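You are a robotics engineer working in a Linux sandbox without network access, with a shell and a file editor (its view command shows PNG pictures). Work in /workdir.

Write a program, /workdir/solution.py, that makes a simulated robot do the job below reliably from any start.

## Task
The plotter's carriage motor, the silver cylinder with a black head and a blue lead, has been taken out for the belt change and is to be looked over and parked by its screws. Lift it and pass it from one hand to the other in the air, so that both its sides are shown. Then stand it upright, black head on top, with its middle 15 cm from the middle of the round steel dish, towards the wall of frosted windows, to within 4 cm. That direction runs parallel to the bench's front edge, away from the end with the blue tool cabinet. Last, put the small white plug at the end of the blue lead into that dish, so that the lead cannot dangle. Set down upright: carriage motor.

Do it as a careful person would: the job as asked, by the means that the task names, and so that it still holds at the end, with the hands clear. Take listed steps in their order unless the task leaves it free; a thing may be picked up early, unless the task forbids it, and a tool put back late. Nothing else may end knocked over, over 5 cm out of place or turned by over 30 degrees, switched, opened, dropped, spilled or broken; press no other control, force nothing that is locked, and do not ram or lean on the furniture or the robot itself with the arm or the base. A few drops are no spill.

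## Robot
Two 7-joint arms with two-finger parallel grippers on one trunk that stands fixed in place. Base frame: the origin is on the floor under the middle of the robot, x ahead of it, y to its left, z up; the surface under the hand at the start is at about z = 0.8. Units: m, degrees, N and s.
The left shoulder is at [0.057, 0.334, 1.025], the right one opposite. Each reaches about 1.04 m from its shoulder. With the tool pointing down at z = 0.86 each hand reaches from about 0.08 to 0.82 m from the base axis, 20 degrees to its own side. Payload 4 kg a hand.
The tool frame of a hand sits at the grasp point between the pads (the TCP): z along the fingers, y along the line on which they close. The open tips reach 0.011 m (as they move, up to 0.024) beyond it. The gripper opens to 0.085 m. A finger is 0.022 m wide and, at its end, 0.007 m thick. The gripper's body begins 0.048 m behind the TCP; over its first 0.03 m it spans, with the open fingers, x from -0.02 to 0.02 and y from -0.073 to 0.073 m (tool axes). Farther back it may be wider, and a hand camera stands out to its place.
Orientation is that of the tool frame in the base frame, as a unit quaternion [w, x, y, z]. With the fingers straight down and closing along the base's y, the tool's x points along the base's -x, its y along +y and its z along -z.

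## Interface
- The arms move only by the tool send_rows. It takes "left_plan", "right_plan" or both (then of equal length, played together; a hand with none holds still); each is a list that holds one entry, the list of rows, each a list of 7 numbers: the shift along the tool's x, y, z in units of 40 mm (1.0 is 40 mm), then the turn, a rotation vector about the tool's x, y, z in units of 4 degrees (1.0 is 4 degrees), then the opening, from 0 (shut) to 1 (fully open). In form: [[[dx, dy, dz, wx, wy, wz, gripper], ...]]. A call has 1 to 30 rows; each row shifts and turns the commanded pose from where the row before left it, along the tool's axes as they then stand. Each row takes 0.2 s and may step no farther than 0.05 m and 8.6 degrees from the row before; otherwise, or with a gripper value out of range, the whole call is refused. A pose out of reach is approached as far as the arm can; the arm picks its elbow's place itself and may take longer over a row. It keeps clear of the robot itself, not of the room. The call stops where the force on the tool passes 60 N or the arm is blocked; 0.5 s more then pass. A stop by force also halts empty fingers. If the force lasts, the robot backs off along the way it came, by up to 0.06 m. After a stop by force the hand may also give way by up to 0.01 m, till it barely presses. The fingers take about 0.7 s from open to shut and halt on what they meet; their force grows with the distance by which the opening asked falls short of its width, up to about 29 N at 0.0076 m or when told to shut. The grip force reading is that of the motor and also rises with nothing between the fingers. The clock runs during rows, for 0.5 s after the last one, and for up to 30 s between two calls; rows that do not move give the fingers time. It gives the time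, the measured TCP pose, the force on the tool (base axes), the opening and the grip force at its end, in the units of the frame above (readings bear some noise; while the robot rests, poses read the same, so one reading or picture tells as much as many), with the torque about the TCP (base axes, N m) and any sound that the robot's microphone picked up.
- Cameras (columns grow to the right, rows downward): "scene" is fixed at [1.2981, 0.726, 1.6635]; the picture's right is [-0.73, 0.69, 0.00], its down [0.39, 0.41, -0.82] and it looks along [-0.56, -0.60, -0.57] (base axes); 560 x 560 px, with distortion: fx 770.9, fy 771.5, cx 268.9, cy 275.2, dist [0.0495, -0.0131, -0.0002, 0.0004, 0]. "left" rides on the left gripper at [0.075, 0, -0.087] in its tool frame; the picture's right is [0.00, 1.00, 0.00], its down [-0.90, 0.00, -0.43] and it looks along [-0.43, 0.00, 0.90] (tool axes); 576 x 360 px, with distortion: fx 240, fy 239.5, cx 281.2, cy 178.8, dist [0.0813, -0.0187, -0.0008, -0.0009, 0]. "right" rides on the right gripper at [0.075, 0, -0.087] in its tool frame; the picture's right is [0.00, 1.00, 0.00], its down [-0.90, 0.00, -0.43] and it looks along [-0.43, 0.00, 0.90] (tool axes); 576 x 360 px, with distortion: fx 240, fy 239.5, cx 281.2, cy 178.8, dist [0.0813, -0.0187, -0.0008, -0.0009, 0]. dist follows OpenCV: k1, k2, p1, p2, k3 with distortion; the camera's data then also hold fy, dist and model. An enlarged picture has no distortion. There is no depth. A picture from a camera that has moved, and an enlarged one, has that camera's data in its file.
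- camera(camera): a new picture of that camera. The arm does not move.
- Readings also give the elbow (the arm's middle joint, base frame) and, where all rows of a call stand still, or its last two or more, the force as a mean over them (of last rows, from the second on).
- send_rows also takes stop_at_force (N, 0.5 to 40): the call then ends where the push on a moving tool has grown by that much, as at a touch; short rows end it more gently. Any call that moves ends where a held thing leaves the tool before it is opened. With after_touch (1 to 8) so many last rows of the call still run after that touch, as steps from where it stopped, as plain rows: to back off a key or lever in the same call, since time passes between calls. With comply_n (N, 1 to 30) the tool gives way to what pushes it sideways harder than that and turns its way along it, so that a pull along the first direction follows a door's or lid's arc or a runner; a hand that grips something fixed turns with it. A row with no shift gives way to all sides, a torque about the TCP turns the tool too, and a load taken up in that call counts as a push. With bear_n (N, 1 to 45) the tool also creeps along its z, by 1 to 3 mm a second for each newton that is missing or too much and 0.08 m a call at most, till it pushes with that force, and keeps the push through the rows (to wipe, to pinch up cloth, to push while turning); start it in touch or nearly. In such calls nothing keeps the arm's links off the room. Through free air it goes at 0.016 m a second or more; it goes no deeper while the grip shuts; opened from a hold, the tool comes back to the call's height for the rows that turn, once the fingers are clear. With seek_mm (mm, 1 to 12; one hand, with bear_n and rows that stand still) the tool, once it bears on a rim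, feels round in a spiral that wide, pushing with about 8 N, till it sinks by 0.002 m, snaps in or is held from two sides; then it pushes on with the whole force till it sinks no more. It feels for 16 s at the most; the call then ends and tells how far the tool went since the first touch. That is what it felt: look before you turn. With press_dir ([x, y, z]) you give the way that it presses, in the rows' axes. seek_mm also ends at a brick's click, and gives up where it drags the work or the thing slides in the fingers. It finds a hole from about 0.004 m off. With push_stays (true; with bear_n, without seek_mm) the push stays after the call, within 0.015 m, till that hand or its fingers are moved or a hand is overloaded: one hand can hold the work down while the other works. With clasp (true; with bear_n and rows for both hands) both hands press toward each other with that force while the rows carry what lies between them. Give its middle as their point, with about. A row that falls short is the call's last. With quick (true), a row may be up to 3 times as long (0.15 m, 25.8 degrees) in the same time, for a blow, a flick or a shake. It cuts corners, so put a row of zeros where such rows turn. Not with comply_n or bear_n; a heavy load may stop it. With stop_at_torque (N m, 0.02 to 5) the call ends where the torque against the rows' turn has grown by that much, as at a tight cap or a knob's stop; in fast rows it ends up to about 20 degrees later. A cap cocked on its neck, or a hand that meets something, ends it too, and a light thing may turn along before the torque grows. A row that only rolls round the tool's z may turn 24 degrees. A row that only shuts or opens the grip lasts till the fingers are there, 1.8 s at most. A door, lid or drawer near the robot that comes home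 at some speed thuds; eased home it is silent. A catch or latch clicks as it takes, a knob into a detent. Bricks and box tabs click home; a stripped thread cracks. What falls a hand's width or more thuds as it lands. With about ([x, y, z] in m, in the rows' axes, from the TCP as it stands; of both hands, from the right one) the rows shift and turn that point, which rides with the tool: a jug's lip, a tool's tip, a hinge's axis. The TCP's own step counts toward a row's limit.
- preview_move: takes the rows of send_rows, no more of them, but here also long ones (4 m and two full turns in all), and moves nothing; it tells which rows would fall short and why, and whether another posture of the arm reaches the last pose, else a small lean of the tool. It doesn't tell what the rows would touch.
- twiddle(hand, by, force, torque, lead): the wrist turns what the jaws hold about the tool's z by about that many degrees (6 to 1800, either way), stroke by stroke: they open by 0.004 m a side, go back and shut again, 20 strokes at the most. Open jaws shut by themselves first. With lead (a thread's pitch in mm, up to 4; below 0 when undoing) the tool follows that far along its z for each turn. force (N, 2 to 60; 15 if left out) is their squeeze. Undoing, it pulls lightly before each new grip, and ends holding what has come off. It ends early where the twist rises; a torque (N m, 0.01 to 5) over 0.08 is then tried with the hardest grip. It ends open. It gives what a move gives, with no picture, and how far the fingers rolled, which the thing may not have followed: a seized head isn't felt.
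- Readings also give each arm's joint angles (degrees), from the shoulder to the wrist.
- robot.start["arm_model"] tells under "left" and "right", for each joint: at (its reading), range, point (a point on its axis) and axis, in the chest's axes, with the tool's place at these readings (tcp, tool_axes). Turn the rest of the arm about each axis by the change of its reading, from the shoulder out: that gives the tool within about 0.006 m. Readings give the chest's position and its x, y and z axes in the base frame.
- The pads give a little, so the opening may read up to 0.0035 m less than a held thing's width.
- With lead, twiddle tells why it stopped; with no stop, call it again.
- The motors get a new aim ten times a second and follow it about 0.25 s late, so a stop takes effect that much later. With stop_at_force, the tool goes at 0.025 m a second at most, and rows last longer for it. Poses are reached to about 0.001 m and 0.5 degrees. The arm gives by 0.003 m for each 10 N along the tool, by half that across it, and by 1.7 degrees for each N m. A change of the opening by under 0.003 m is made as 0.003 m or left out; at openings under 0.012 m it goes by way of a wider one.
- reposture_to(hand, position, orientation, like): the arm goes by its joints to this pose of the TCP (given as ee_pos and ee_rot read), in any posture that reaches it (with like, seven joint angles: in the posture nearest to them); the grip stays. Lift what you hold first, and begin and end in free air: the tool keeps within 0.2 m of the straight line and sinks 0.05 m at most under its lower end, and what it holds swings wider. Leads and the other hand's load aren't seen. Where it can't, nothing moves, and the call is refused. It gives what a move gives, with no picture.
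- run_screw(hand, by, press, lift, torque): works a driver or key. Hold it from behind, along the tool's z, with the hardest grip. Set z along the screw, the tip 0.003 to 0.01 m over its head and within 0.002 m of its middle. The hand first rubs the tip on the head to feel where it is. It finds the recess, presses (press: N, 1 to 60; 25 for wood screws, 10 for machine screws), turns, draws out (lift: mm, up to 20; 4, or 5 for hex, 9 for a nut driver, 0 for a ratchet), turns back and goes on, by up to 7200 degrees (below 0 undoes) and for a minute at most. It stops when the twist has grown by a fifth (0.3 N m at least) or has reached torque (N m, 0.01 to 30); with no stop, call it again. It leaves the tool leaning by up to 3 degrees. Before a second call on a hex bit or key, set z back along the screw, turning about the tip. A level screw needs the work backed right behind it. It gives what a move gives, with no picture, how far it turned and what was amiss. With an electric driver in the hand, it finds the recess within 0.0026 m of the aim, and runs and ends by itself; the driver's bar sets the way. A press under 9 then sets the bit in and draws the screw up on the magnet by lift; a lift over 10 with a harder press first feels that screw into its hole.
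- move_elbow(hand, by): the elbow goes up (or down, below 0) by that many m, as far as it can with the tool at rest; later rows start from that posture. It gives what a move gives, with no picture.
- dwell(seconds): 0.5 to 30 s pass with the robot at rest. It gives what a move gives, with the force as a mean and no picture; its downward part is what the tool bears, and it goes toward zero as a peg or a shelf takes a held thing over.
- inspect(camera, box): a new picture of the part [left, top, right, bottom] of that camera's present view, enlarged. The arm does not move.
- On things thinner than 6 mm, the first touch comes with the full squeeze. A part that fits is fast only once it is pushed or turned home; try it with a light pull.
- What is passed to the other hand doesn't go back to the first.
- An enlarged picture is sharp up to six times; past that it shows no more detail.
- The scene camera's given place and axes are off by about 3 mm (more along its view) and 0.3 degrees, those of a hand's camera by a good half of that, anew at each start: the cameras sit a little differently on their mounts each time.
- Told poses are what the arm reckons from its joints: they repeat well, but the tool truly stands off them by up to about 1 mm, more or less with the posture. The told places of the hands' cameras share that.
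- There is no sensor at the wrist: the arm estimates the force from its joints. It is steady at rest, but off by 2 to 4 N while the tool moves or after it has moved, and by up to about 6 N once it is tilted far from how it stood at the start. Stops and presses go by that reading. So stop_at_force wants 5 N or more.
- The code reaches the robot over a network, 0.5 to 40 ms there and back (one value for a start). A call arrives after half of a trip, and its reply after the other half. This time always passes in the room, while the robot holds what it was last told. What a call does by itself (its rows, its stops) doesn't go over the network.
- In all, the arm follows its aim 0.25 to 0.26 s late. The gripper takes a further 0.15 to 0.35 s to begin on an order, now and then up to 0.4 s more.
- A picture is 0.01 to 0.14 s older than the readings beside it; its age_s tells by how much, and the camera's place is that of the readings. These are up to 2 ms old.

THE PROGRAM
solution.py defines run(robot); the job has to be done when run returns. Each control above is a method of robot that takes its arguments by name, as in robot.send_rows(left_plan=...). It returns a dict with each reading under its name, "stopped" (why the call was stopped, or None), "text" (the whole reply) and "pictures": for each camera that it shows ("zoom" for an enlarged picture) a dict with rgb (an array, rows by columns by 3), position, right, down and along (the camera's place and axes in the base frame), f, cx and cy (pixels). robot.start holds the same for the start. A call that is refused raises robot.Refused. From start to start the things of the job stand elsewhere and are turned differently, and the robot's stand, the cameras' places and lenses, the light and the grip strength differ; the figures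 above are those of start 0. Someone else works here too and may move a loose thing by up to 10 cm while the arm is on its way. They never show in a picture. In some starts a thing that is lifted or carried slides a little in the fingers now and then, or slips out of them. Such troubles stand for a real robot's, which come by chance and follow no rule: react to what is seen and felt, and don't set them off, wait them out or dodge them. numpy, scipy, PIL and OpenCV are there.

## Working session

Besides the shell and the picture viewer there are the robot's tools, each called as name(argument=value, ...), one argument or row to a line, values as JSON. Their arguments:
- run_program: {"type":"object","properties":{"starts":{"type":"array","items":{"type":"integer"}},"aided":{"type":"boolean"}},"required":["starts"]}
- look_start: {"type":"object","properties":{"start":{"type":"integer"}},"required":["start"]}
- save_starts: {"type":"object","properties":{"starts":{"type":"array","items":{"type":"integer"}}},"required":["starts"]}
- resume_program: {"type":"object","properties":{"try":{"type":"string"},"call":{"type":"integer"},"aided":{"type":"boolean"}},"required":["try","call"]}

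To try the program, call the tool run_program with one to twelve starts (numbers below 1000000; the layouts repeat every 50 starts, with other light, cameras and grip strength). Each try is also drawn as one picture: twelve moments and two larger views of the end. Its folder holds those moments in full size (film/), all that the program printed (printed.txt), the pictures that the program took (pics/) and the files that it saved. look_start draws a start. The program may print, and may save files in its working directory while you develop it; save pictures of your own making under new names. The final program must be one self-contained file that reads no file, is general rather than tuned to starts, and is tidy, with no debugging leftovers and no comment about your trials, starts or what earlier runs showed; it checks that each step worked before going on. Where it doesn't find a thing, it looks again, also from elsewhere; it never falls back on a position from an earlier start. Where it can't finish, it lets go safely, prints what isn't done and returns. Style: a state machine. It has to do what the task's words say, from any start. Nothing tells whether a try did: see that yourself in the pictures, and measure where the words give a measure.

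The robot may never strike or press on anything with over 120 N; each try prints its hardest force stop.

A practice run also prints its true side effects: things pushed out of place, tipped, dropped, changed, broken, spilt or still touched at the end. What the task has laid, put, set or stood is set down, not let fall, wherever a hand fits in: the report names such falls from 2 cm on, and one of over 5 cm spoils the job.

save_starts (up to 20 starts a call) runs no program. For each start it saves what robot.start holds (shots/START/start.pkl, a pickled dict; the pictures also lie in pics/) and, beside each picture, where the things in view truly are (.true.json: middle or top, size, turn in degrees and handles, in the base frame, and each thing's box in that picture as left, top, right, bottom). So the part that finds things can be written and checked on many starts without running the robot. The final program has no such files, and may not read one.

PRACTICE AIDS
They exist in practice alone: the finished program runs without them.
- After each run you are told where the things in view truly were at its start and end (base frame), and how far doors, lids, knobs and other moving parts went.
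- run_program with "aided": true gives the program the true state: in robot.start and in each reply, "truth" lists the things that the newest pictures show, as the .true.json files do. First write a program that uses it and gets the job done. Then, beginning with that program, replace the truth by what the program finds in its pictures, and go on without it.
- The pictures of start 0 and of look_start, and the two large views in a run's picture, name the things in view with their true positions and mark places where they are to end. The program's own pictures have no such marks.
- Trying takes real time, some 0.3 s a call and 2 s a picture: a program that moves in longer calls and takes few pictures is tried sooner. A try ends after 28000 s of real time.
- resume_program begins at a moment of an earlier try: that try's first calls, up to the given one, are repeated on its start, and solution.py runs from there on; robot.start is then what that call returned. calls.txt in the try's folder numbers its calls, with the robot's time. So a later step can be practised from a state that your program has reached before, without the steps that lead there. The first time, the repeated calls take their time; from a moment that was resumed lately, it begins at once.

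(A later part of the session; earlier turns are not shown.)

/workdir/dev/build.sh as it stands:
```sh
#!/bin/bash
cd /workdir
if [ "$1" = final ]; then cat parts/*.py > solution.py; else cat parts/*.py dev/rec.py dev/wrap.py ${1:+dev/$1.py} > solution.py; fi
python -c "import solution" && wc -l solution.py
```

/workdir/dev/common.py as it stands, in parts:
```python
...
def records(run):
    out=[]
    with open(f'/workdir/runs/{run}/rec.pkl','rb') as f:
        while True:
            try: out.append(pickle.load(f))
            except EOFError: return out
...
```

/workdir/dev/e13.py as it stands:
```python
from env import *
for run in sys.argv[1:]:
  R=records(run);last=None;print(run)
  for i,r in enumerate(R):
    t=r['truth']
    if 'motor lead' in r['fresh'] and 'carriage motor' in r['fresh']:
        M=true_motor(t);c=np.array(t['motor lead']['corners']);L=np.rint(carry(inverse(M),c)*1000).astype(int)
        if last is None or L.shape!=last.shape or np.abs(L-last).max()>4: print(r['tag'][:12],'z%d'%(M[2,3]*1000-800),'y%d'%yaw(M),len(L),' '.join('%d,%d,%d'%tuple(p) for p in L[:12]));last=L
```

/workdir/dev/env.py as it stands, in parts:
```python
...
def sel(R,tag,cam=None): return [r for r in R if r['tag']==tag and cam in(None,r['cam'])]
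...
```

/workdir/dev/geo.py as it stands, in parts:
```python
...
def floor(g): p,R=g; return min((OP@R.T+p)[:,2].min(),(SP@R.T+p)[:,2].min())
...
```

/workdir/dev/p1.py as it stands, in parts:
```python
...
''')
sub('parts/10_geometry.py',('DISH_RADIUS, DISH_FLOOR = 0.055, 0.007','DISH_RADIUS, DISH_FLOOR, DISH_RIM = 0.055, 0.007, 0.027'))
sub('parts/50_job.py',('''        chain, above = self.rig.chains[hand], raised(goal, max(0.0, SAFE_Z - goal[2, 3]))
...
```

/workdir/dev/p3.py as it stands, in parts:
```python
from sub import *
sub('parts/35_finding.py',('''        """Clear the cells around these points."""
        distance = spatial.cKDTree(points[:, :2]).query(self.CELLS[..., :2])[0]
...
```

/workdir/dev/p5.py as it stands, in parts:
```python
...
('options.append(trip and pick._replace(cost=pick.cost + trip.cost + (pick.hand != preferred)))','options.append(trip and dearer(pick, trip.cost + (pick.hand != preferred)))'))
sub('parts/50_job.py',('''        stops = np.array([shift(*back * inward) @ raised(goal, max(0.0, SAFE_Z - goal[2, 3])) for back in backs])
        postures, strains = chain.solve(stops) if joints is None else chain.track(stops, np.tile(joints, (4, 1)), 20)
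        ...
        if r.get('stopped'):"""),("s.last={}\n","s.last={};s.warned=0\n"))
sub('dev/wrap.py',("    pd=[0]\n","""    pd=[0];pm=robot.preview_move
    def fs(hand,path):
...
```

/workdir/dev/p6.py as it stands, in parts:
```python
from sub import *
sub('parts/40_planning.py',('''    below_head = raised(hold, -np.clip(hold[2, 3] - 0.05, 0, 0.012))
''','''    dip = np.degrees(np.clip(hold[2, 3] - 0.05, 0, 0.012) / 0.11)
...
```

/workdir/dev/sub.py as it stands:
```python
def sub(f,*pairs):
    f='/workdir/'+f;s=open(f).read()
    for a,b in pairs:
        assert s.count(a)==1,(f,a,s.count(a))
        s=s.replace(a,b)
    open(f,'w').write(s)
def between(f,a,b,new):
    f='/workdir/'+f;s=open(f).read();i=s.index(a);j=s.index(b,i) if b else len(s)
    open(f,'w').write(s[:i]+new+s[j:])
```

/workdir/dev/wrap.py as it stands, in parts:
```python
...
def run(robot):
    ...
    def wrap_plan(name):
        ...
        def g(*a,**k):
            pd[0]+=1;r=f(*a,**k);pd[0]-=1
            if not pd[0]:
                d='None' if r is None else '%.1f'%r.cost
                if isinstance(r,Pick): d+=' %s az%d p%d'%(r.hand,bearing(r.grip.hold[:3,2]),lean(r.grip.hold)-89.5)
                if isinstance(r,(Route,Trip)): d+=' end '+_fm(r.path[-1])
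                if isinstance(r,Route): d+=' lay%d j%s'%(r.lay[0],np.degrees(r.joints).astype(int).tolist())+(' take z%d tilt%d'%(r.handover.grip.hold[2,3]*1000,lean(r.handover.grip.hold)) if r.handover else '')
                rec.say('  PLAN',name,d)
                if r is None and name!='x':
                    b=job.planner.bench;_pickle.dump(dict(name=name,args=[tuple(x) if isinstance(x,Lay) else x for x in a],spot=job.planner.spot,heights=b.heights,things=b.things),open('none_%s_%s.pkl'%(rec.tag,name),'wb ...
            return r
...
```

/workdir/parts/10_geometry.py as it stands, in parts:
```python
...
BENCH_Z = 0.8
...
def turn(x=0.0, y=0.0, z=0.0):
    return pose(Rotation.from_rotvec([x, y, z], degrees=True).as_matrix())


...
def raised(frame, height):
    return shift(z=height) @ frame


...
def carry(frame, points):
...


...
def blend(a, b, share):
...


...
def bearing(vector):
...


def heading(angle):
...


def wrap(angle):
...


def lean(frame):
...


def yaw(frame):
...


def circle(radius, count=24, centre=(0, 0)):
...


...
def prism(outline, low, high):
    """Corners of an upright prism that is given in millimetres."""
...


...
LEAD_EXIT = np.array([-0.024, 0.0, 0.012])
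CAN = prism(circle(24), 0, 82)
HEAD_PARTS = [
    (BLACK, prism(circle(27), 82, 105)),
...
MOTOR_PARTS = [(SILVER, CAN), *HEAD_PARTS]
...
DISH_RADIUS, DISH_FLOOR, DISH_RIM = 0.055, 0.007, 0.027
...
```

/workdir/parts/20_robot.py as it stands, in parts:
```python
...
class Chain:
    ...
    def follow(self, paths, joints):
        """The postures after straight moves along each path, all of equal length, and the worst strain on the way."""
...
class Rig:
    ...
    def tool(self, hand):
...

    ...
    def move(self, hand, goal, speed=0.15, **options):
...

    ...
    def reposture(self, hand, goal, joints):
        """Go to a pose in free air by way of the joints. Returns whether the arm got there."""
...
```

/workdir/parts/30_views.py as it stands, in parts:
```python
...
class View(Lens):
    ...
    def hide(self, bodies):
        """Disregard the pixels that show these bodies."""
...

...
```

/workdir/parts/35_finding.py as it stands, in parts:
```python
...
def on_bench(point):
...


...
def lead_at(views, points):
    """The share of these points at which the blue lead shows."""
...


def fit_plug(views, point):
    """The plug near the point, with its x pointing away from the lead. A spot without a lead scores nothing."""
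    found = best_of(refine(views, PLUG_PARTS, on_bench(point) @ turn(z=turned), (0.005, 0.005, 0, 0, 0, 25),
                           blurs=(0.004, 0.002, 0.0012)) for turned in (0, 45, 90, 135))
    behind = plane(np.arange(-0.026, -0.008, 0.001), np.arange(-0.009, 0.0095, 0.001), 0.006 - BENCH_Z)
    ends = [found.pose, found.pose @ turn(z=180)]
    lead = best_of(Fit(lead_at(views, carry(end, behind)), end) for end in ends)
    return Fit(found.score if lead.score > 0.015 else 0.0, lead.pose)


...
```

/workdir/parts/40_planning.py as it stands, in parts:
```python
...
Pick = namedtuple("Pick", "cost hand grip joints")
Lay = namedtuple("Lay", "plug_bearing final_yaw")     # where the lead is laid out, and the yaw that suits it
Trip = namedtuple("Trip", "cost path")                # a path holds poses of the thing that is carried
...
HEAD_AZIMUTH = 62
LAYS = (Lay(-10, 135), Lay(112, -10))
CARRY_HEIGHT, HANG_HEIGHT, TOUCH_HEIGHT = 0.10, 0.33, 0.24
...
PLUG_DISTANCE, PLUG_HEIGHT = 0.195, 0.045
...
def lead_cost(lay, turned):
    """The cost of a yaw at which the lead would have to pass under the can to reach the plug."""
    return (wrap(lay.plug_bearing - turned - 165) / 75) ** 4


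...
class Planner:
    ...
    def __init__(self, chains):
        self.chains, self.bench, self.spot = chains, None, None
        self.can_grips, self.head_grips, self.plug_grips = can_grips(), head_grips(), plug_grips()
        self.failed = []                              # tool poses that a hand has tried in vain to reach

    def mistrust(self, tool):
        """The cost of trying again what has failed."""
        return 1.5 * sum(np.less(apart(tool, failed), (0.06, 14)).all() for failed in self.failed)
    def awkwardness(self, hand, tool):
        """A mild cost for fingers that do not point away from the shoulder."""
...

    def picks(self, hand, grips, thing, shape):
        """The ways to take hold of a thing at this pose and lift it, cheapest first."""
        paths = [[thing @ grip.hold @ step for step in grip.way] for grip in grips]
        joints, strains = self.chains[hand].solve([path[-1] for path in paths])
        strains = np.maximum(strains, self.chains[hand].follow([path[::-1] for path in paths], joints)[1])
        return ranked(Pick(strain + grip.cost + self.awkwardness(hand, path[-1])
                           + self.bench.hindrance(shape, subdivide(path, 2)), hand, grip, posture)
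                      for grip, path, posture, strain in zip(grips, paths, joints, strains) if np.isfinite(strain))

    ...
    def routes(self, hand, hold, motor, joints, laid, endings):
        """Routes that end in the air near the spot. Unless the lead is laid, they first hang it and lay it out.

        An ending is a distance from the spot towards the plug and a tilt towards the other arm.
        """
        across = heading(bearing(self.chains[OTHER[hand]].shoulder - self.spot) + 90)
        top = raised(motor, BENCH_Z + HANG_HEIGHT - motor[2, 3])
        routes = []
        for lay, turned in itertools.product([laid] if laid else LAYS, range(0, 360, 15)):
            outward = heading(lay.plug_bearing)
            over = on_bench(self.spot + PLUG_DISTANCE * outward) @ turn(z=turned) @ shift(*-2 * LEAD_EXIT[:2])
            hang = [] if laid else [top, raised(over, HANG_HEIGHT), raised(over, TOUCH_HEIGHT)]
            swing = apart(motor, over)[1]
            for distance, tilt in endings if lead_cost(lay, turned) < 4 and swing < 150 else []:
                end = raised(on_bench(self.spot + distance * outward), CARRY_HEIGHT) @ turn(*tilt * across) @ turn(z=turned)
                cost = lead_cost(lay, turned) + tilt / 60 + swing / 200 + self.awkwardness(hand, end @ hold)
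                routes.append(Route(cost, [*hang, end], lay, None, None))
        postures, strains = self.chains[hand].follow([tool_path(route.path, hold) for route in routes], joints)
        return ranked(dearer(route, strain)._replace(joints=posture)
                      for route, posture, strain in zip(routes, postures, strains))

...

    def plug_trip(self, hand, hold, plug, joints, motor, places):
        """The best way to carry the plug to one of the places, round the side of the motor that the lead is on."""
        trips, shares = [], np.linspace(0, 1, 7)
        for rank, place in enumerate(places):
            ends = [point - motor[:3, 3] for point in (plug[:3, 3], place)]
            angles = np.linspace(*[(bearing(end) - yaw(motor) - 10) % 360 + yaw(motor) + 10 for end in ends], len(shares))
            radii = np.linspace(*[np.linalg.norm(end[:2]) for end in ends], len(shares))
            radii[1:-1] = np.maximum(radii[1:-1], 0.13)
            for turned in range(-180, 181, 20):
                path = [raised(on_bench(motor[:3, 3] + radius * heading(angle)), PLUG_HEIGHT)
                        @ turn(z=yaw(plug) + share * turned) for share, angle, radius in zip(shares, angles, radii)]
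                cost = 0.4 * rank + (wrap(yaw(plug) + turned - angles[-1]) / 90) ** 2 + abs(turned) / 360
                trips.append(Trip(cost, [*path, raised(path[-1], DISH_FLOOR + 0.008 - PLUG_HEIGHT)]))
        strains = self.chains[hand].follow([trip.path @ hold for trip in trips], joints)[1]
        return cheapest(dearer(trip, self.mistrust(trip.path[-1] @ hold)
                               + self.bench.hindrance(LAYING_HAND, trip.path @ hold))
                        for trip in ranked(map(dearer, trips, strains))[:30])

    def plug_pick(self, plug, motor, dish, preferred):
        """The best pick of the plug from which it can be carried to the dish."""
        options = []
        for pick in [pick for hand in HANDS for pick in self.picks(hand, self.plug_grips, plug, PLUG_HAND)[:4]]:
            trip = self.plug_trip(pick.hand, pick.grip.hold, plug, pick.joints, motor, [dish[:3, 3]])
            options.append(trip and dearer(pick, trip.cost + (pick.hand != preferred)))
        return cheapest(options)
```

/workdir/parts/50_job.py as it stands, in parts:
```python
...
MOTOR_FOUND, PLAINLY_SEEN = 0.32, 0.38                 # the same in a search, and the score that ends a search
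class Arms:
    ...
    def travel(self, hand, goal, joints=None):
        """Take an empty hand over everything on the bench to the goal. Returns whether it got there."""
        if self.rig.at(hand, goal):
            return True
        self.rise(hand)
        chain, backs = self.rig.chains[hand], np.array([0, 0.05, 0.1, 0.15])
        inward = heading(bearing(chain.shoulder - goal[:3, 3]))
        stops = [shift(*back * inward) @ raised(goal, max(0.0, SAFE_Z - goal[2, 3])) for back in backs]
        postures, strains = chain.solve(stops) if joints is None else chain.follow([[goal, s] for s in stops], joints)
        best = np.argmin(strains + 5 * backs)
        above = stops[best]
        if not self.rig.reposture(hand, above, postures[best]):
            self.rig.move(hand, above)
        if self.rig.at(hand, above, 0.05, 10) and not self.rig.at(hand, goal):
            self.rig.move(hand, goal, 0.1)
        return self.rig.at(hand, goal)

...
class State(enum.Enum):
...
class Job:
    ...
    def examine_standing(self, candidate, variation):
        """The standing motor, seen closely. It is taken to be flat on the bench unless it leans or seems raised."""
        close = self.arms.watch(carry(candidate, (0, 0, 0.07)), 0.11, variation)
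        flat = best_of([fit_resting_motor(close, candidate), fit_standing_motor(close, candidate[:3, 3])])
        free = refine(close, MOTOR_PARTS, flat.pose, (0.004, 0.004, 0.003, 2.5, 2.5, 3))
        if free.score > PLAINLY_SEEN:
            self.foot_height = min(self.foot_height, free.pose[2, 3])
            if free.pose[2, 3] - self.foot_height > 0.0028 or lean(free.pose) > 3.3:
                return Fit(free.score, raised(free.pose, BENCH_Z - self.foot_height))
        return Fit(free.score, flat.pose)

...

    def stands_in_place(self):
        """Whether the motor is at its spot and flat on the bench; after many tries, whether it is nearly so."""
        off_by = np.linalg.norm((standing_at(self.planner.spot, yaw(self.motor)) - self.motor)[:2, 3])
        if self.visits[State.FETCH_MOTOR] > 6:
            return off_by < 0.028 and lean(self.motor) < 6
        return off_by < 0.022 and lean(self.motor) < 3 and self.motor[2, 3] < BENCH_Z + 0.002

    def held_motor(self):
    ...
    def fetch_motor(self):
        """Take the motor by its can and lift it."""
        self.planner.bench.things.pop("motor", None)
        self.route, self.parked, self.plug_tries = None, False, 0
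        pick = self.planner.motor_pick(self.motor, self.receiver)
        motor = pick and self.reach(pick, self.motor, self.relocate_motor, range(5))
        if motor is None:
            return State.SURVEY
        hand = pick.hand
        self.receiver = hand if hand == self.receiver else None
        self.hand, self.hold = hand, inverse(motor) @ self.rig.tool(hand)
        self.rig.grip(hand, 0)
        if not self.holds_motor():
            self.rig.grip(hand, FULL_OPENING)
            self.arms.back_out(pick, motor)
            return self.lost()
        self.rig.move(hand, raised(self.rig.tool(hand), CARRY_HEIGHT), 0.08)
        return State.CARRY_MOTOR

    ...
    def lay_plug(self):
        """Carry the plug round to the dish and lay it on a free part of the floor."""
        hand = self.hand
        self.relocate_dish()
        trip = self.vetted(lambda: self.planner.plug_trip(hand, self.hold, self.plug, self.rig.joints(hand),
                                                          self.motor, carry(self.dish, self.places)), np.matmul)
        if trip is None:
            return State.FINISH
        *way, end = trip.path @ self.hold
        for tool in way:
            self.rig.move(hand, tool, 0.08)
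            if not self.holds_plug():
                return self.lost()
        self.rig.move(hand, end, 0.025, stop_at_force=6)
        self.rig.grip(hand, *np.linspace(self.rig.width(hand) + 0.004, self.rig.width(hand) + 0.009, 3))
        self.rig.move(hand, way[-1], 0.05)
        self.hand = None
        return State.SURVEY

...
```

```bash
cd /workdir/dev; cat > p7.py <<'E'
from sub import *
sub('parts/35_finding.py',('''def fit_plug(views, point):''','''def lead_curl(views, motor):
    """The bearing, in the motor's frame, to which its lead tends: round one side of the can, or straight out."""
    views = [view.hide([carry(motor, corners) for _, corners in MOTOR_PARTS]) for view in views]
    shares = {STRAIGHT: 0.015}
    for curl in (CURLED_ONE_WAY, CURLED_OTHER_WAY):
        beside = [[radius * heading(angle) + (0, 0, 0.005) for angle in range(curl - 50, curl + 50, 2)]
                  for radius in np.arange(0.026, 0.05, 0.001)]
        shares[curl] = lead_at(views, carry(motor, beside))
    return max(shares, key=shares.get)


def fit_plug(views, point):'''))
sub('parts/10_geometry.py',('''CAN = prism(circle(24), 0, 82)
''','''STRAIGHT, CURLED_ONE_WAY, CURLED_OTHER_WAY = 165, 80, 260    # bearings of the plug at which the lead clears the can
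CAN = prism(circle(24), 0, 82)
'''))
sub('parts/40_planning.py',
('''Lay = namedtuple("Lay", "plug_bearing final_yaw")     # where the lead is laid out, and the yaw that suits it''',
'''Lay = namedtuple("Lay", "plug_bearing final_yaw curl")    # a way to lay out a lead of that curl'''),
('''LAYS = (Lay(-10, 135), Lay(112, -10))''','''LAYS = (Lay(-10, 135, STRAIGHT), Lay(112, -10, STRAIGHT), Lay(112, 35, CURLED_ONE_WAY), Lay(-10, 95, CURLED_OTHER_WAY))'''),
('''    return (wrap(lay.plug_bearing - turned - 165) / 75) ** 4''','''    return (wrap(lay.plug_bearing - turned - lay.curl) / (75 if lay.curl == STRAIGHT else 42)) ** 4'''),
('''        self.failed = []                              # tool poses that a hand has tried in vain to reach
''','''        self.failed = []                              # tool poses that a hand has tried in vain to reach
        self.curl = STRAIGHT                          # of the lead, as it lay at first
        self.failed_lays = Counter()                  # how often each has left the motor standing on its lead
'''),
('''    def picks(self, hand''','''    def unfitness(self, lay):
        """The cost of laying the lead against its curl, or in a way that has failed."""
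        return abs(lay.curl - self.curl) / 30 + 2.5 * self.failed_lays[lay]

    def picks(self, hand'''),
('''                cost = lead_cost(lay, turned) + tilt / 60 + swing / 200 + self.awkwardness(hand, end @ hold)
''','''                cost = (self.unfitness(lay) + lead_cost(lay, turned) + tilt / 60 + swing / 200
                        + self.awkwardness(hand, end @ hold))
'''))
sub('parts/50_job.py',
('''        if free.score > PLAINLY_SEEN:
            self.foot_height''','''        if free.score > MOTOR_FOUND and not self.visits[State.CARRY_MOTOR]:
            self.planner.curl = lead_curl(close, flat.pose)
        if free.score > PLAINLY_SEEN:
            self.foot_height'''),
('''    def stands_in_place(self):
        """Whether the motor is at its spot and flat on the bench; after many tries, whether it is nearly so."""
''','''    def stands_on_lead(self):
        return lean(self.motor) < 20 and (lean(self.motor) > 3 or self.motor[2, 3] > BENCH_Z + 0.002)

    def stands_in_place(self):
        """Whether the motor is at its spot and flat on the bench; after many tries, whether it is nearly so."""
'''),
('''        return off_by < 0.022 and lean(self.motor) < 3 and self.motor[2, 3] < BENCH_Z + 0.002
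''','''        return off_by < 0.022 and lean(self.motor) < 6 and not self.stands_on_lead()
'''),
('''        self.route, self.parked, self.plug_tries = None, False, 0
''','''        if self.route and self.stands_on_lead():
            self.planner.failed_lays[self.route.lay] += 1
        self.route, self.parked, self.plug_tries = None, False, 0
'''))
sub('dev/wrap.py',("d+=' lay%d j%s'%(r.lay[0],","d+=' lay%s j%s'%(tuple(r.lay),"))
E
python p7.py; cd ..; grep -l "110.0 pass_motor1 REFUSED" runs/019*/log.txt; grep -v "candidates\|fit_standing\|fit_resting\|fit_dish\|fit_held" runs/019_start26/log.txt | cut -c1-170 | head -20; cd dev; python e13.py 019_start27 >/dev/null; python - <<'E'
from env import *
R=records('019_start27');print([(i,r['cam']) for i,r in enumerate(sel(R,'survey3'))][6:10])
E
python show.py 2 1.0 019_start27:survey3:7,8 019_start27:survey2:7,8
```

```text
runs/019_start26/log.txt
26.4 survey1 POSTURE right [121, -20, 103, 91, -8, 51, 44] [0.1439, -0.445, 1.4211]
26.4 survey1 -> FETCH_MOTOR cpu 6 w 0.0853 0.0853 true M [707, 14, 800] y64 t0 P [0.779, -0.16, 0.806] seen [708, 12, 800] y63 t0 foot 803.5
26.4 fetch_motor1   PLAN motor_pick 3.0 left az-90 p12
71.6 fetch_motor1 -> CARRY_MOTOR cpu 14 w 0.0476 0.0853 true M [707, 14, 901] y64 t0 P [0.779, -0.16, 0.807]
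71.6 carry_motor1   PLAN route_to_pass 1.5 end [630, 10, 900] y119 t0 lay-10 j[74, 56, 11, 83, -109, -77, 42] take z97 tilt167
83.9 carry_motor1 -> PASS_MOTOR cpu 1 w 0.0476 0.0853 true M [629, 12, 900] y122 t1 P [0.779, -0.041, 0.807]
110.0 pass_motor1 REFUSED reposture_to it found no way there; nothing moved
115.1 pass_motor1 POSTURE left [107, -86, 10, 98, -119, -110, 175] [0.189, 0.7299, 1.0538]
117.5 pass_motor1 -> STAND_MOTOR cpu 1 w 0.0847 0.0592 true M [638, 12, 898] y124 t4 P [0.787, -0.035, 0.806]
117.5 stand_motor1   PLAN stand 0.2 end [590, 20, 800] y135 t0
119.8 stand_motor1 POSTURE left [107, -90, 10, 100, -119, -110, 175] [0.1881, 0.7311, 1.028]
124.8 stand_motor1 STOPPED send_rows stopped in row 7 (right hand): the force on the tool changed by as much as was asked; the commanded pose now l
131.4 stand_motor1 -> SURVEY cpu 1 w 0.0847 0.0796 true M [592, 19, 800] y134 t0 P [0.781, -0.023, 0.806]
133.1 survey2 POSTURE left [107, -90, 10, 100, -119, -110, 175] [0.1881, 0.7311, 1.028]
158.0 survey2    fit_plug 0.64 [782, -26, 800] y24 t0 err(1,-3,0 t0 y-87)
158.0 survey2    fit_plug 0.32 [786, -20, 800] y28 t0 err(5,3,0 t0 y-84)
158.0 survey2 -> FETCH_PLUG cpu 6 w 0.0847 0.0853 true M [592, 19, 800] y134 t0 P [0.781, -0.023, 0.806] seen [592, 19, 800] y134 t0 foot 802.0
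158.0 fetch_plug1   PLAN plug_pick 1.5 right az0 p60
180.9 fetch_plug1    fit_plug 0.62 [782, -23, 800] y21 t0 err(1,0,0 t0 y-90)
183.7 fetch_plug1    fit_plug 0.67 [781, -23, 800] y17 t0 err(0,0,0 t0 y-95)
[(6, 'right'), (7, 'zoom'), (8, 'zoom'), (9, 'zoom')]
```

View /workdir/view/a.png

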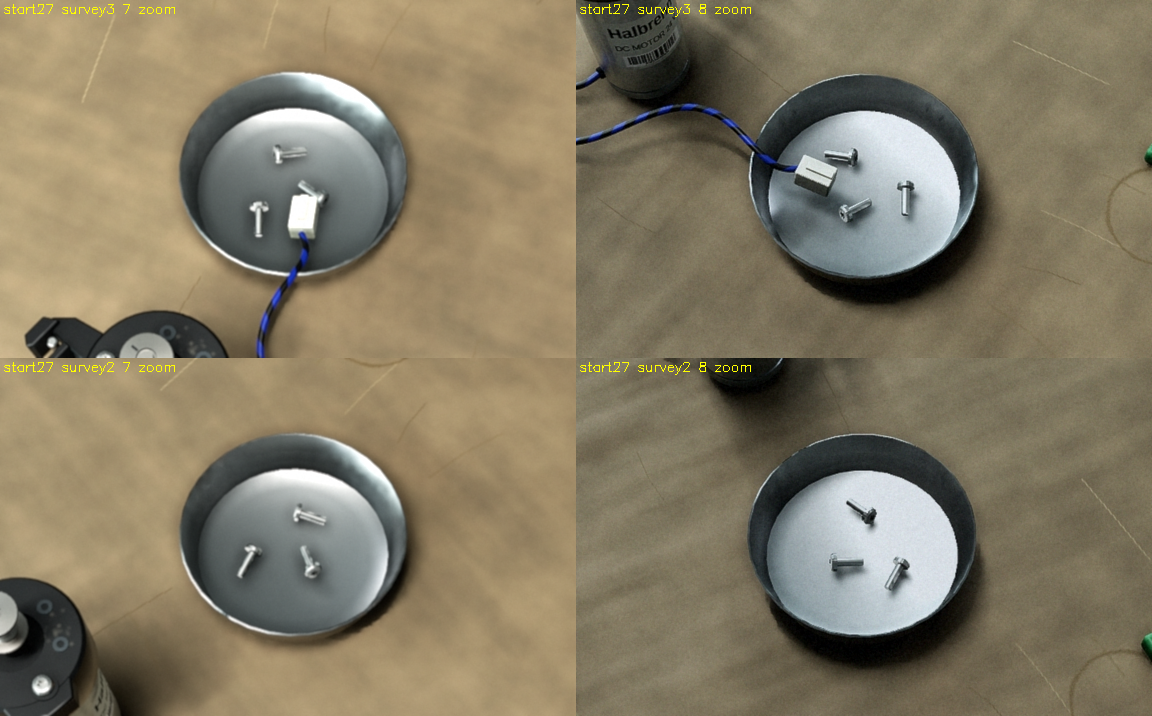

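```bash
cd /workdir/dev; cat > p8.py <<'E'
from sub import *
between('parts/40_planning.py','    def plug_trip(','        strains = self.chains[hand].follow([trip.path @ hold','''    def plug_trip(self, hand, hold, plug, joints, motor, dish, places):
        """The best way to carry the plug to a place in the dish, round the side of the motor that the lead is on.

        The plug should end well past the rim, so that the stiff lead does not hold it off the floor.
        """
        trips, shares, cut = [], np.linspace(0, 1, 7), yaw(motor) + 10
        for rank, place in enumerate(carry(dish, places)):
            ends = [point - motor[:3, 3] for point in (plug[:3, 3], place)]
            angles = np.linspace(*[(bearing(end) - cut) % 360 + cut for end in ends], len(shares))
            radii = np.linspace(*[np.linalg.norm(end[:2]) for end in ends], len(shares))
            radii[1:-1] = np.maximum(radii[1:-1], 0.13)
            for turned in range(-180, 181, 20):
                path = [raised(on_bench(motor[:3, 3] + radius * heading(angle)), PLUG_HEIGHT)
                        @ turn(z=yaw(plug) + share * turned) for share, angle, radius in zip(shares, angles, radii)]
                past_middle = (place - dish[:3, 3]) @ path[-1][:3, 0]
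                cost = (0.4 * rank + max(0, 0.005 - past_middle) / 0.012 + abs(turned) / 360
                        + (wrap(yaw(plug) + turned - angles[-1]) / 90) ** 2)
                trips.append(Trip(cost, [*path, raised(path[-1], DISH_FLOOR + 0.008 - PLUG_HEIGHT)]))
''')
sub('parts/40_planning.py',("motor, [dish[:3, 3]])","motor, dish, [(0, 0, 0)])"))
sub('parts/50_job.py',("self.motor, carry(self.dish, self.places)), np.matmul)","self.motor, self.dish, self.places), np.matmul)"),
('''        above = stops[best]
        if not self.rig.reposture(hand, above, postures[best]):
            self.rig.move(hand, above)
''','''        above = stops[best]
        for share in (0.4, 1.0):
            if self.rig.reposture(hand, above, postures[best]):
                break
            self.rig.move(hand, blend(self.rig.tool(hand), above, share))
'''))
E
python p8.py; ./build.sh
```

```text
1610 solution.py
```

run_program(
  starts=[8,10,13,14,35,37,38,39],
  aided=true,
)

```text
start 8: the program ran to its end; ended at 379 s after 224 calls; force stops 0; side effects: none; picture: runs/021_start8/film.png
truly, at the start (base frame, m): carriage motor middle [0.853, 0.1, 0.859], turned 70.0 degrees; service bench top [0.77, 0.07, 0.8], turned -90.0 degrees; motor lead plug middle [0.799, 0.175, 0.806], turned 90.0 degrees; steel parts dish middle [0.63, -0.08, 0.813], turned -90.0 degrees; cover screw middle [0.62, -0.083, 0.807], turned -135.0 degrees; cover screw middle [0.64, -0.099, 0.807], turned 100.0 degrees; cover screw middle [0.639, -0.058, 0.807], turned -130.0 degrees; tension spring middle [0.821, 0.126, 0.912], turned 70.0 degrees; sponge middle [0.785, 0.35, 0.816]; rear mount screw middle [0.829, 0.083, 0.908], turned 70.0 degrees; middle bench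 drawer middle [0.61, 0.07, 0.691], slid to 0.0 (shut 0.0, open 0.33); star screwdriver middle [0.584, -0.35, 0.813], turned -90.0 degrees; right mount screw middle [0.863, 0.105, 0.908], turned 70.0 degrees; left bench drawer middle [0.61, 0.491, 0.691], slid to 0.0 (shut 0.0, open 0.33); motor pulley middle [0.863, 0.085, 0.92], turned to -0.0 degrees (shut 0.0, open 360.0)
truly, at the end (base frame, m): carriage motor middle [0.631, 0.078, 0.859], turned 31.0 degrees; service bench top [0.77, 0.07, 0.8], turned -90.0 degrees; motor lead plug middle [0.622, -0.062, 0.814], turned 158.0 degrees; steel parts dish middle [0.63, -0.08, 0.813], turned -90.0 degrees; star screwdriver middle [0.584, -0.35, 0.813], turned -90.0 degrees
truly, parts that move: middle bench drawer slides from 0 (shut) to 330 (open) mm: 0 at the start, 0 to 0 on the way, 0 at the end; left bench drawer slides from 0 (shut) to 330 (open) mm: 0 at the start, 0 to 0 on the way, 0 at the end; motor pulley turns from 0 (shut) to 360 (open) degrees: -0 at the start, -0 to -0 on the way, -0 at the end; tester power switch turns from -12 (shut) to 12 (open) degrees: -12 at the start, -12 to -12 on the way, -12 at the end; volts dial turns from 0 (shut) to 240 (open) degrees: 0 at the start, 0 to 0 on the way, 0 at the end; right bench drawer slides from 0 (shut) to 330 (open) mm: 0 at the start, 0 to 0 on the way, 0 at the end
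s fm cm pm cm sm s fm cm pm sm s fp lp s f t379

start 10: the program ran to its end; ended at 258 s after 158 calls; force stops 0; side effects: none; picture: runs/021_start10/film.png
truly, at the start (base frame, m): carriage motor middle [0.734, -0.002, 0.859], turned 13.0 degrees; service bench top [0.77, 0.02, 0.8], turned -90.0 degrees; motor lead plug middle [0.799, 0.125, 0.806], turned 90.0 degrees; steel parts dish middle [0.63, -0.13, 0.813], turned -90.0 degrees; cover screw middle [0.62, -0.133, 0.807], turned -135.0 degrees; cover screw middle [0.64, -0.149, 0.807], turned 100.0 degrees; cover screw middle [0.639, -0.108, 0.807], turned -130.0 degrees; tension spring middle [0.738, 0.038, 0.912], turned 13.0 degrees; left mount screw middle [0.707, -0.029, 0.908], turned 13.0 degrees; motor pulley middle [0.727, -0.019, 0.92], turned to -0.0 degrees (shut 0.0, open 360.0); right mount screw middle [0.743, -0.008, 0.908], turned 13.0 degrees; star screwdriver middle [0.584, -0.4, 0.813], turned -90.0 degrees
truly, at the end (base frame, m): carriage motor middle [0.629, 0.025, 0.859], turned 29.0 degrees; service bench top [0.77, 0.02, 0.8], turned -90.0 degrees; motor lead plug middle [0.622, -0.115, 0.814], turned 159.0 degrees; steel parts dish middle [0.63, -0.13, 0.813], turned -90.0 degrees; star screwdriver middle [0.584, -0.4, 0.813], turned -90.0 degrees
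truly, parts that move: motor pulley turns from 0 (shut) to 360 (open) degrees: -0 at the start, -0 to -0 on the way, 0 at the end; volts dial turns from 0 (shut) to 240 (open) degrees: 0 at the start, 0 to 0 on the way, 0 at the end; middle bench drawer slides from 0 (shut) to 330 (open) mm: 0 at the start, 0 to 0 on the way, 0 at the end; left bench drawer slides from 0 (shut) to 330 (open) mm: 0 at the start, 0 to 0 on the way, 0 at the end; tester power switch turns from -12 (shut) to 12 (open) degrees: -12 at the start, -12 to -12 on the way, -12 at the end; right bench drawer slides from 0 (shut) to 330 (open) mm: 0 at the start, 0 to 0 on the way, 0 at the end
s fm cm pm sm s fp lp s f t258

start 13: the program ran to its end; ended at 259 s after 159 calls; force stops 0; side effects: none; picture: runs/021_start13/film.png
truly, at the start (base frame, m): carriage motor middle [0.677, 0.002, 0.859], turned -2.0 degrees; service bench top [0.72, -0.03, 0.8], turned -90.0 degrees; motor lead plug middle [0.749, 0.075, 0.806], turned 90.0 degrees; steel parts dish middle [0.58, -0.18, 0.813], turned -90.0 degrees; rear mount screw middle [0.653, 0.019, 0.908], turned -2.0 degrees; left mount screw middle [0.644, -0.017, 0.908], turned -2.0 degrees; motor pulley middle [0.666, -0.012, 0.92], turned to -0.0 degrees (shut 0.0, open 360.0); tension spring middle [0.692, 0.04, 0.912], turned -2.0 degrees; right mount screw middle [0.684, -0.006, 0.908], turned -2.0 degrees; cover screw middle [0.57, -0.183, 0.807], turned -135.0 degrees; cover screw middle [0.589, -0.158, 0.807], turned -130.0 degrees; cover screw middle [0.59, -0.199, 0.807], turned 100.0 degrees; motor lead middle [0.717, 0.022, 0.803]; sponge middle [0.735, 0.25, 0.816]; middle bench drawer middle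 [0.56, -0.03, 0.691], slid to 0.0 (shut 0.0, open 0.33)
truly, at the end (base frame, m): carriage motor middle [0.568, -0.03, 0.859], turned 30.0 degrees; service bench top [0.72, -0.03, 0.8], turned -90.0 degrees; motor lead plug middle [0.597, -0.163, 0.817], turned -130.0 degrees; steel parts dish middle [0.58, -0.18, 0.813], turned -90.0 degrees; star screwdriver middle [0.534, -0.45, 0.813], turned -90.0 degrees; felt oiler middle [0.678, -0.505, 0.807], turned -87.0 degrees
truly, parts that move: motor pulley turns from 0 (shut) to 360 (open) degrees: -0 at the start, -0 to -0 on the way, 0 at the end; middle bench drawer slides from 0 (shut) to 330 (open) mm: 0 at the start, 0 to 0 on the way, 0 at the end; volts dial turns from 0 (shut) to 240 (open) degrees: 0 at the start, 0 to 0 on the way, 0 at the end; tester power switch turns from -12 (shut) to 12 (open) degrees: -12 at the start, -12 to -12 on the way, -12 at the end; left bench drawer slides from 0 (shut) to 330 (open) mm: 0 at the start, 0 to 0 on the way, 0 at the end; right bench drawer slides from 0 (shut) to 330 (open) mm: 0 at the start, 0 to 0 on the way, 0 at the end
s fm cm pm sm s fp lp s f t260

start 14: the program ran to its end; ended at 257 s after 158 calls; force stops 0; side effects: none; picture: runs/021_start14/film.png
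truly, at the start (base frame, m): carriage motor middle [0.793, -0.017, 0.859], turned 75.0 degrees; service bench top [0.72, 0.02, 0.8], turned -90.0 degrees; motor lead plug middle [0.749, 0.125, 0.806], turned 90.0 degrees; steel parts dish middle [0.58, -0.13, 0.813], turned -90.0 degrees; cover screw middle [0.57, -0.133, 0.807], turned -135.0 degrees; cover screw middle [0.59, -0.149, 0.807], turned 100.0 degrees; cover screw middle [0.589, -0.108, 0.807], turned -130.0 degrees; star screwdriver middle [0.534, -0.4, 0.813], turned -90.0 degrees; foam swab middle [0.695, -0.292, 0.806], turned -87.0 degrees; rear mount screw middle [0.771, -0.036, 0.908], turned 75.0 degrees
truly, at the end (base frame, m): carriage motor middle [0.583, 0.027, 0.859], turned 28.0 degrees; service bench top [0.72, 0.02, 0.8], turned -90.0 degrees; motor lead plug middle [0.57, -0.115, 0.814], turned 161.0 degrees; steel parts dish middle [0.58, -0.13, 0.813], turned -90.0 degrees; star screwdriver middle [0.534, -0.4, 0.813], turned -90.0 degrees
truly, parts that move: motor pulley turns from 0 (shut) to 360 (open) degrees: -0 at the start, -0 to -0 on the way, -0 at the end; volts dial turns from 0 (shut) to 240 (open) degrees: 0 at the start, 0 to 0 on the way, 0 at the end; middle bench drawer slides from 0 (shut) to 330 (open) mm: 0 at the start, 0 to 0 on the way, 0 at the end; right bench drawer slides from 0 (shut) to 330 (open) mm: 0 at the start, 0 to 0 on the way, 0 at the end; left bench drawer slides from 0 (shut) to 330 (open) mm: 0 at the start, 0 to 0 on the way, 0 at the end; tester power switch turns from -12 (shut) to 12 (open) degrees: -12 at the start, -12 to -12 on the way, -12 at the end
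s fm cm pm sm s fp lp s f t257

start 35: the program ran to its end; ended at 272 s after 160 calls; force stops 0; side effects: none; picture: runs/021_start35/film.png
truly, at the start (base frame, m): carriage motor middle [0.819, 0.026, 0.859], turned 93.0 degrees; service bench top [0.72, 0.07, 0.8], turned -90.0 degrees; motor lead plug middle [0.749, 0.175, 0.806], turned 90.0 degrees; steel parts dish middle [0.58, -0.08, 0.813], turned -90.0 degrees; cover screw middle [0.57, -0.083, 0.807], turned -135.0 degrees; cover screw middle [0.59, -0.099, 0.807], turned 100.0 degrees; cover screw middle [0.589, -0.058, 0.807], turned -130.0 degrees; star screwdriver middle [0.534, -0.35, 0.813], turned -90.0 degrees; sponge middle [0.735, 0.35, 0.816]; tension spring middle [0.779, 0.037, 0.912], turned 93.0 degrees; foam swab middle [0.695, -0.242, 0.806], turned -87.0 degrees; middle bench drawer middle [0.56, 0.07, 0.691], slid to 0.0 (shut 0.0, open 0.33); rear mount screw middle [0.803, 0.001, 0.908], turned 93.0 degrees; right mount screw middle [0.826, 0.034, 0.908], turned 93.0 degrees; motor pulley middle [0.834, 0.017, 0.92], turned to -0.0 degrees (shut 0.0, open 360.0); felt oiler middle [0.678, -0.405, 0.807], turned -87.0 degrees
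truly, at the end (base frame, m): carriage motor middle [0.573, 0.075, 0.859], turned 88.0 degrees; service bench top [0.72, 0.07, 0.8], turned -90.0 degrees; motor lead plug middle [0.574, -0.068, 0.814], turned 42.0 degrees; steel parts dish middle [0.58, -0.08, 0.813], turned -90.0 degrees; star screwdriver middle [0.534, -0.35, 0.813], turned -90.0 degrees
truly, parts that move: middle bench drawer slides from 0 (shut) to 330 (open) mm: 0 at the start, 0 to 0 on the way, 0 at the end; motor pulley turns from 0 (shut) to 360 (open) degrees: -0 at the start, -0 to -0 on the way, 0 at the end; right bench drawer slides from 0 (shut) to 330 (open) mm: 0 at the start, 0 to 0 on the way, 0 at the end; volts dial turns from 0 (shut) to 240 (open) degrees: 0 at the start, 0 to 0 on the way, 0 at the end; tester power switch turns from -12 (shut) to 12 (open) degrees: -12 at the start, -12 to -12 on the way, -12 at the end
s fm cm pm sm s fp lp s f t272

start 37: the program ran to its end; ended at 273 s after 158 calls; force stops 0; side effects: none; picture: runs/021_start37/film.png
truly, at the start (base frame, m): carriage motor middle [0.792, -0.013, 0.859], turned 107.0 degrees; service bench top [0.72, 0.02, 0.8], turned -90.0 degrees; motor lead plug middle [0.749, 0.125, 0.806], turned 90.0 degrees; steel parts dish middle [0.58, -0.13, 0.813], turned -90.0 degrees; cover screw middle [0.57, -0.133, 0.807], turned -135.0 degrees; cover screw middle [0.59, -0.149, 0.807], turned 100.0 degrees; cover screw middle [0.589, -0.108, 0.807], turned -130.0 degrees; star screwdriver middle [0.534, -0.4, 0.813], turned -90.0 degrees; tension spring middle [0.752, -0.012, 0.912], turned 107.0 degrees; foam swab middle [0.695, -0.292, 0.806], turned -87.0 degrees; rear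 mount screw middle [0.784, -0.041, 0.908], turned 107.0 degrees; right mount screw middle [0.797, -0.004, 0.908], turned 107.0 degrees; motor pulley middle [0.809, -0.019, 0.92], turned to -0.0 degrees (shut 0.0, open 360.0); sponge middle [0.735, 0.3, 0.816]; left mount screw middle [0.821, -0.038, 0.908], turned 107.0 degrees; middle bench drawer middle [0.56, 0.02, 0.691], slid to 0.0 (shut 0.0, open 0.33)
truly, at the end (base frame, m): carriage motor middle [0.572, 0.026, 0.859], turned 86.0 degrees; service bench top [0.72, 0.02, 0.8], turned -90.0 degrees; motor lead plug middle [0.599, -0.136, 0.814], turned -140.0 degrees; steel parts dish middle [0.58, -0.13, 0.813], turned -90.0 degrees; star screwdriver middle [0.534, -0.4, 0.813], turned -90.0 degrees; felt oiler middle [0.678, -0.455, 0.807], turned -87.0 degrees
truly, parts that move: motor pulley turns from 0 (shut) to 360 (open) degrees: -0 at the start, -0 to -0 on the way, 0 at the end; middle bench drawer slides from 0 (shut) to 330 (open) mm: 0 at the start, 0 to 0 on the way, 0 at the end; volts dial turns from 0 (shut) to 240 (open) degrees: 0 at the start, 0 to 0 on the way, 0 at the end; tester power switch turns from -12 (shut) to 12 (open) degrees: -12 at the start, -12 to -12 on the way, -12 at the end; right bench drawer slides from 0 (shut) to 330 (open) mm: 0 at the start, 0 to 0 on the way, 0 at the end
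s fm cm pm sm s fp lp s f t273

start 38: the program ran to its end; ended at 349 s after 219 calls; force stops 0; side effects: none; picture: runs/021_start38/film.png
truly, at the start (base frame, m): carriage motor middle [0.855, 0.016, 0.859], turned 13.0 degrees; service bench top [0.77, 0.02, 0.8], turned -90.0 degrees; motor lead plug middle [0.758, -0.166, 0.806], turned -167.0 degrees; steel parts dish middle [0.63, -0.13, 0.813], turned -90.0 degrees; cover screw middle [0.62, -0.133, 0.807], turned -135.0 degrees; cover screw middle [0.64, -0.149, 0.807], turned 100.0 degrees; cover screw middle [0.639, -0.108, 0.807], turned -130.0 degrees; star screwdriver middle [0.584, -0.4, 0.813], turned -90.0 degrees
truly, at the end (base frame, m): carriage motor middle [0.635, 0.029, 0.859], turned -15.0 degrees; service bench top [0.77, 0.02, 0.8], turned -90.0 degrees; motor lead plug middle [0.647, -0.121, 0.816], turned -70.0 degrees; steel parts dish middle [0.63, -0.13, 0.813], turned -90.0 degrees; star screwdriver middle [0.584, -0.4, 0.813], turned -90.0 degrees
truly, parts that move: motor pulley turns from 0 (shut) to 360 (open) degrees: -0 at the start, -0 to -0 on the way, -0 at the end; volts dial turns from 0 (shut) to 240 (open) degrees: 0 at the start, 0 to 0 on the way, 0 at the end; middle bench drawer slides from 0 (shut) to 330 (open) mm: 0 at the start, 0 to 0 on the way, 0 at the end; left bench drawer slides from 0 (shut) to 330 (open) mm: 0 at the start, 0 to 0 on the way, 0 at the end; right bench drawer slides from 0 (shut) to 330 (open) mm: 0 at the start, 0 to 0 on the way, 0 at the end
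s fm cm pm sm s fp fm cm sm s fp lp s f t349

start 39: the program ran to its end; ended at 261 s after 158 calls; force stops 0; side effects: none; picture: runs/021_start39/film.png
truly, at the start (base frame, m): carriage motor middle [0.864, 0.023, 0.859], turned 85.0 degrees; service bench top [0.77, 0.02, 0.8], turned -90.0 degrees; motor lead plug middle [1.006, -0.126, 0.806], turned -95.0 degrees; steel parts dish middle [0.63, -0.13, 0.813], turned -90.0 degrees; cover screw middle [0.62, -0.133, 0.807], turned -135.0 degrees; cover screw middle [0.64, -0.149, 0.807], turned 100.0 degrees; cover screw middle [0.639, -0.108, 0.807], turned -130.0 degrees; star screwdriver middle [0.584, -0.4, 0.813], turned -90.0 degrees; tension spring middle [0.827, 0.04, 0.912], turned 85.0 degrees
truly, at the end (base frame, m): carriage motor middle [0.625, 0.016, 0.859], turned 148.0 degrees; service bench top [0.77, 0.02, 0.8], turned -90.0 degrees; motor lead plug middle [0.656, -0.13, 0.814], turned -169.0 degrees; steel parts dish middle [0.63, -0.13, 0.813], turned -90.0 degrees; star screwdriver middle [0.584, -0.4, 0.813], turned -90.0 degrees
truly, parts that move: motor pulley turns from 0 (shut) to 360 (open) degrees: -0 at the start, -0 to -0 on the way, -0 at the end; volts dial turns from 0 (shut) to 240 (open) degrees: 0 at the start, 0 to 0 on the way, 0 at the end; middle bench drawer slides from 0 (shut) to 330 (open) mm: 0 at the start, 0 to 0 on the way, 0 at the end; right bench drawer slides from 0 (shut) to 330 (open) mm: 0 at the start, 0 to 0 on the way, 0 at the end; tester power switch turns from -12 (shut) to 12 (open) degrees: -12 at the start, -12 to -12 on the way, -12 at the end; left bench drawer slides from 0 (shut) to 330 (open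) mm: 0 at the start, 0 to 0 on the way, 0 at the end
s fm cm pm sm s fp lp s f t261
```

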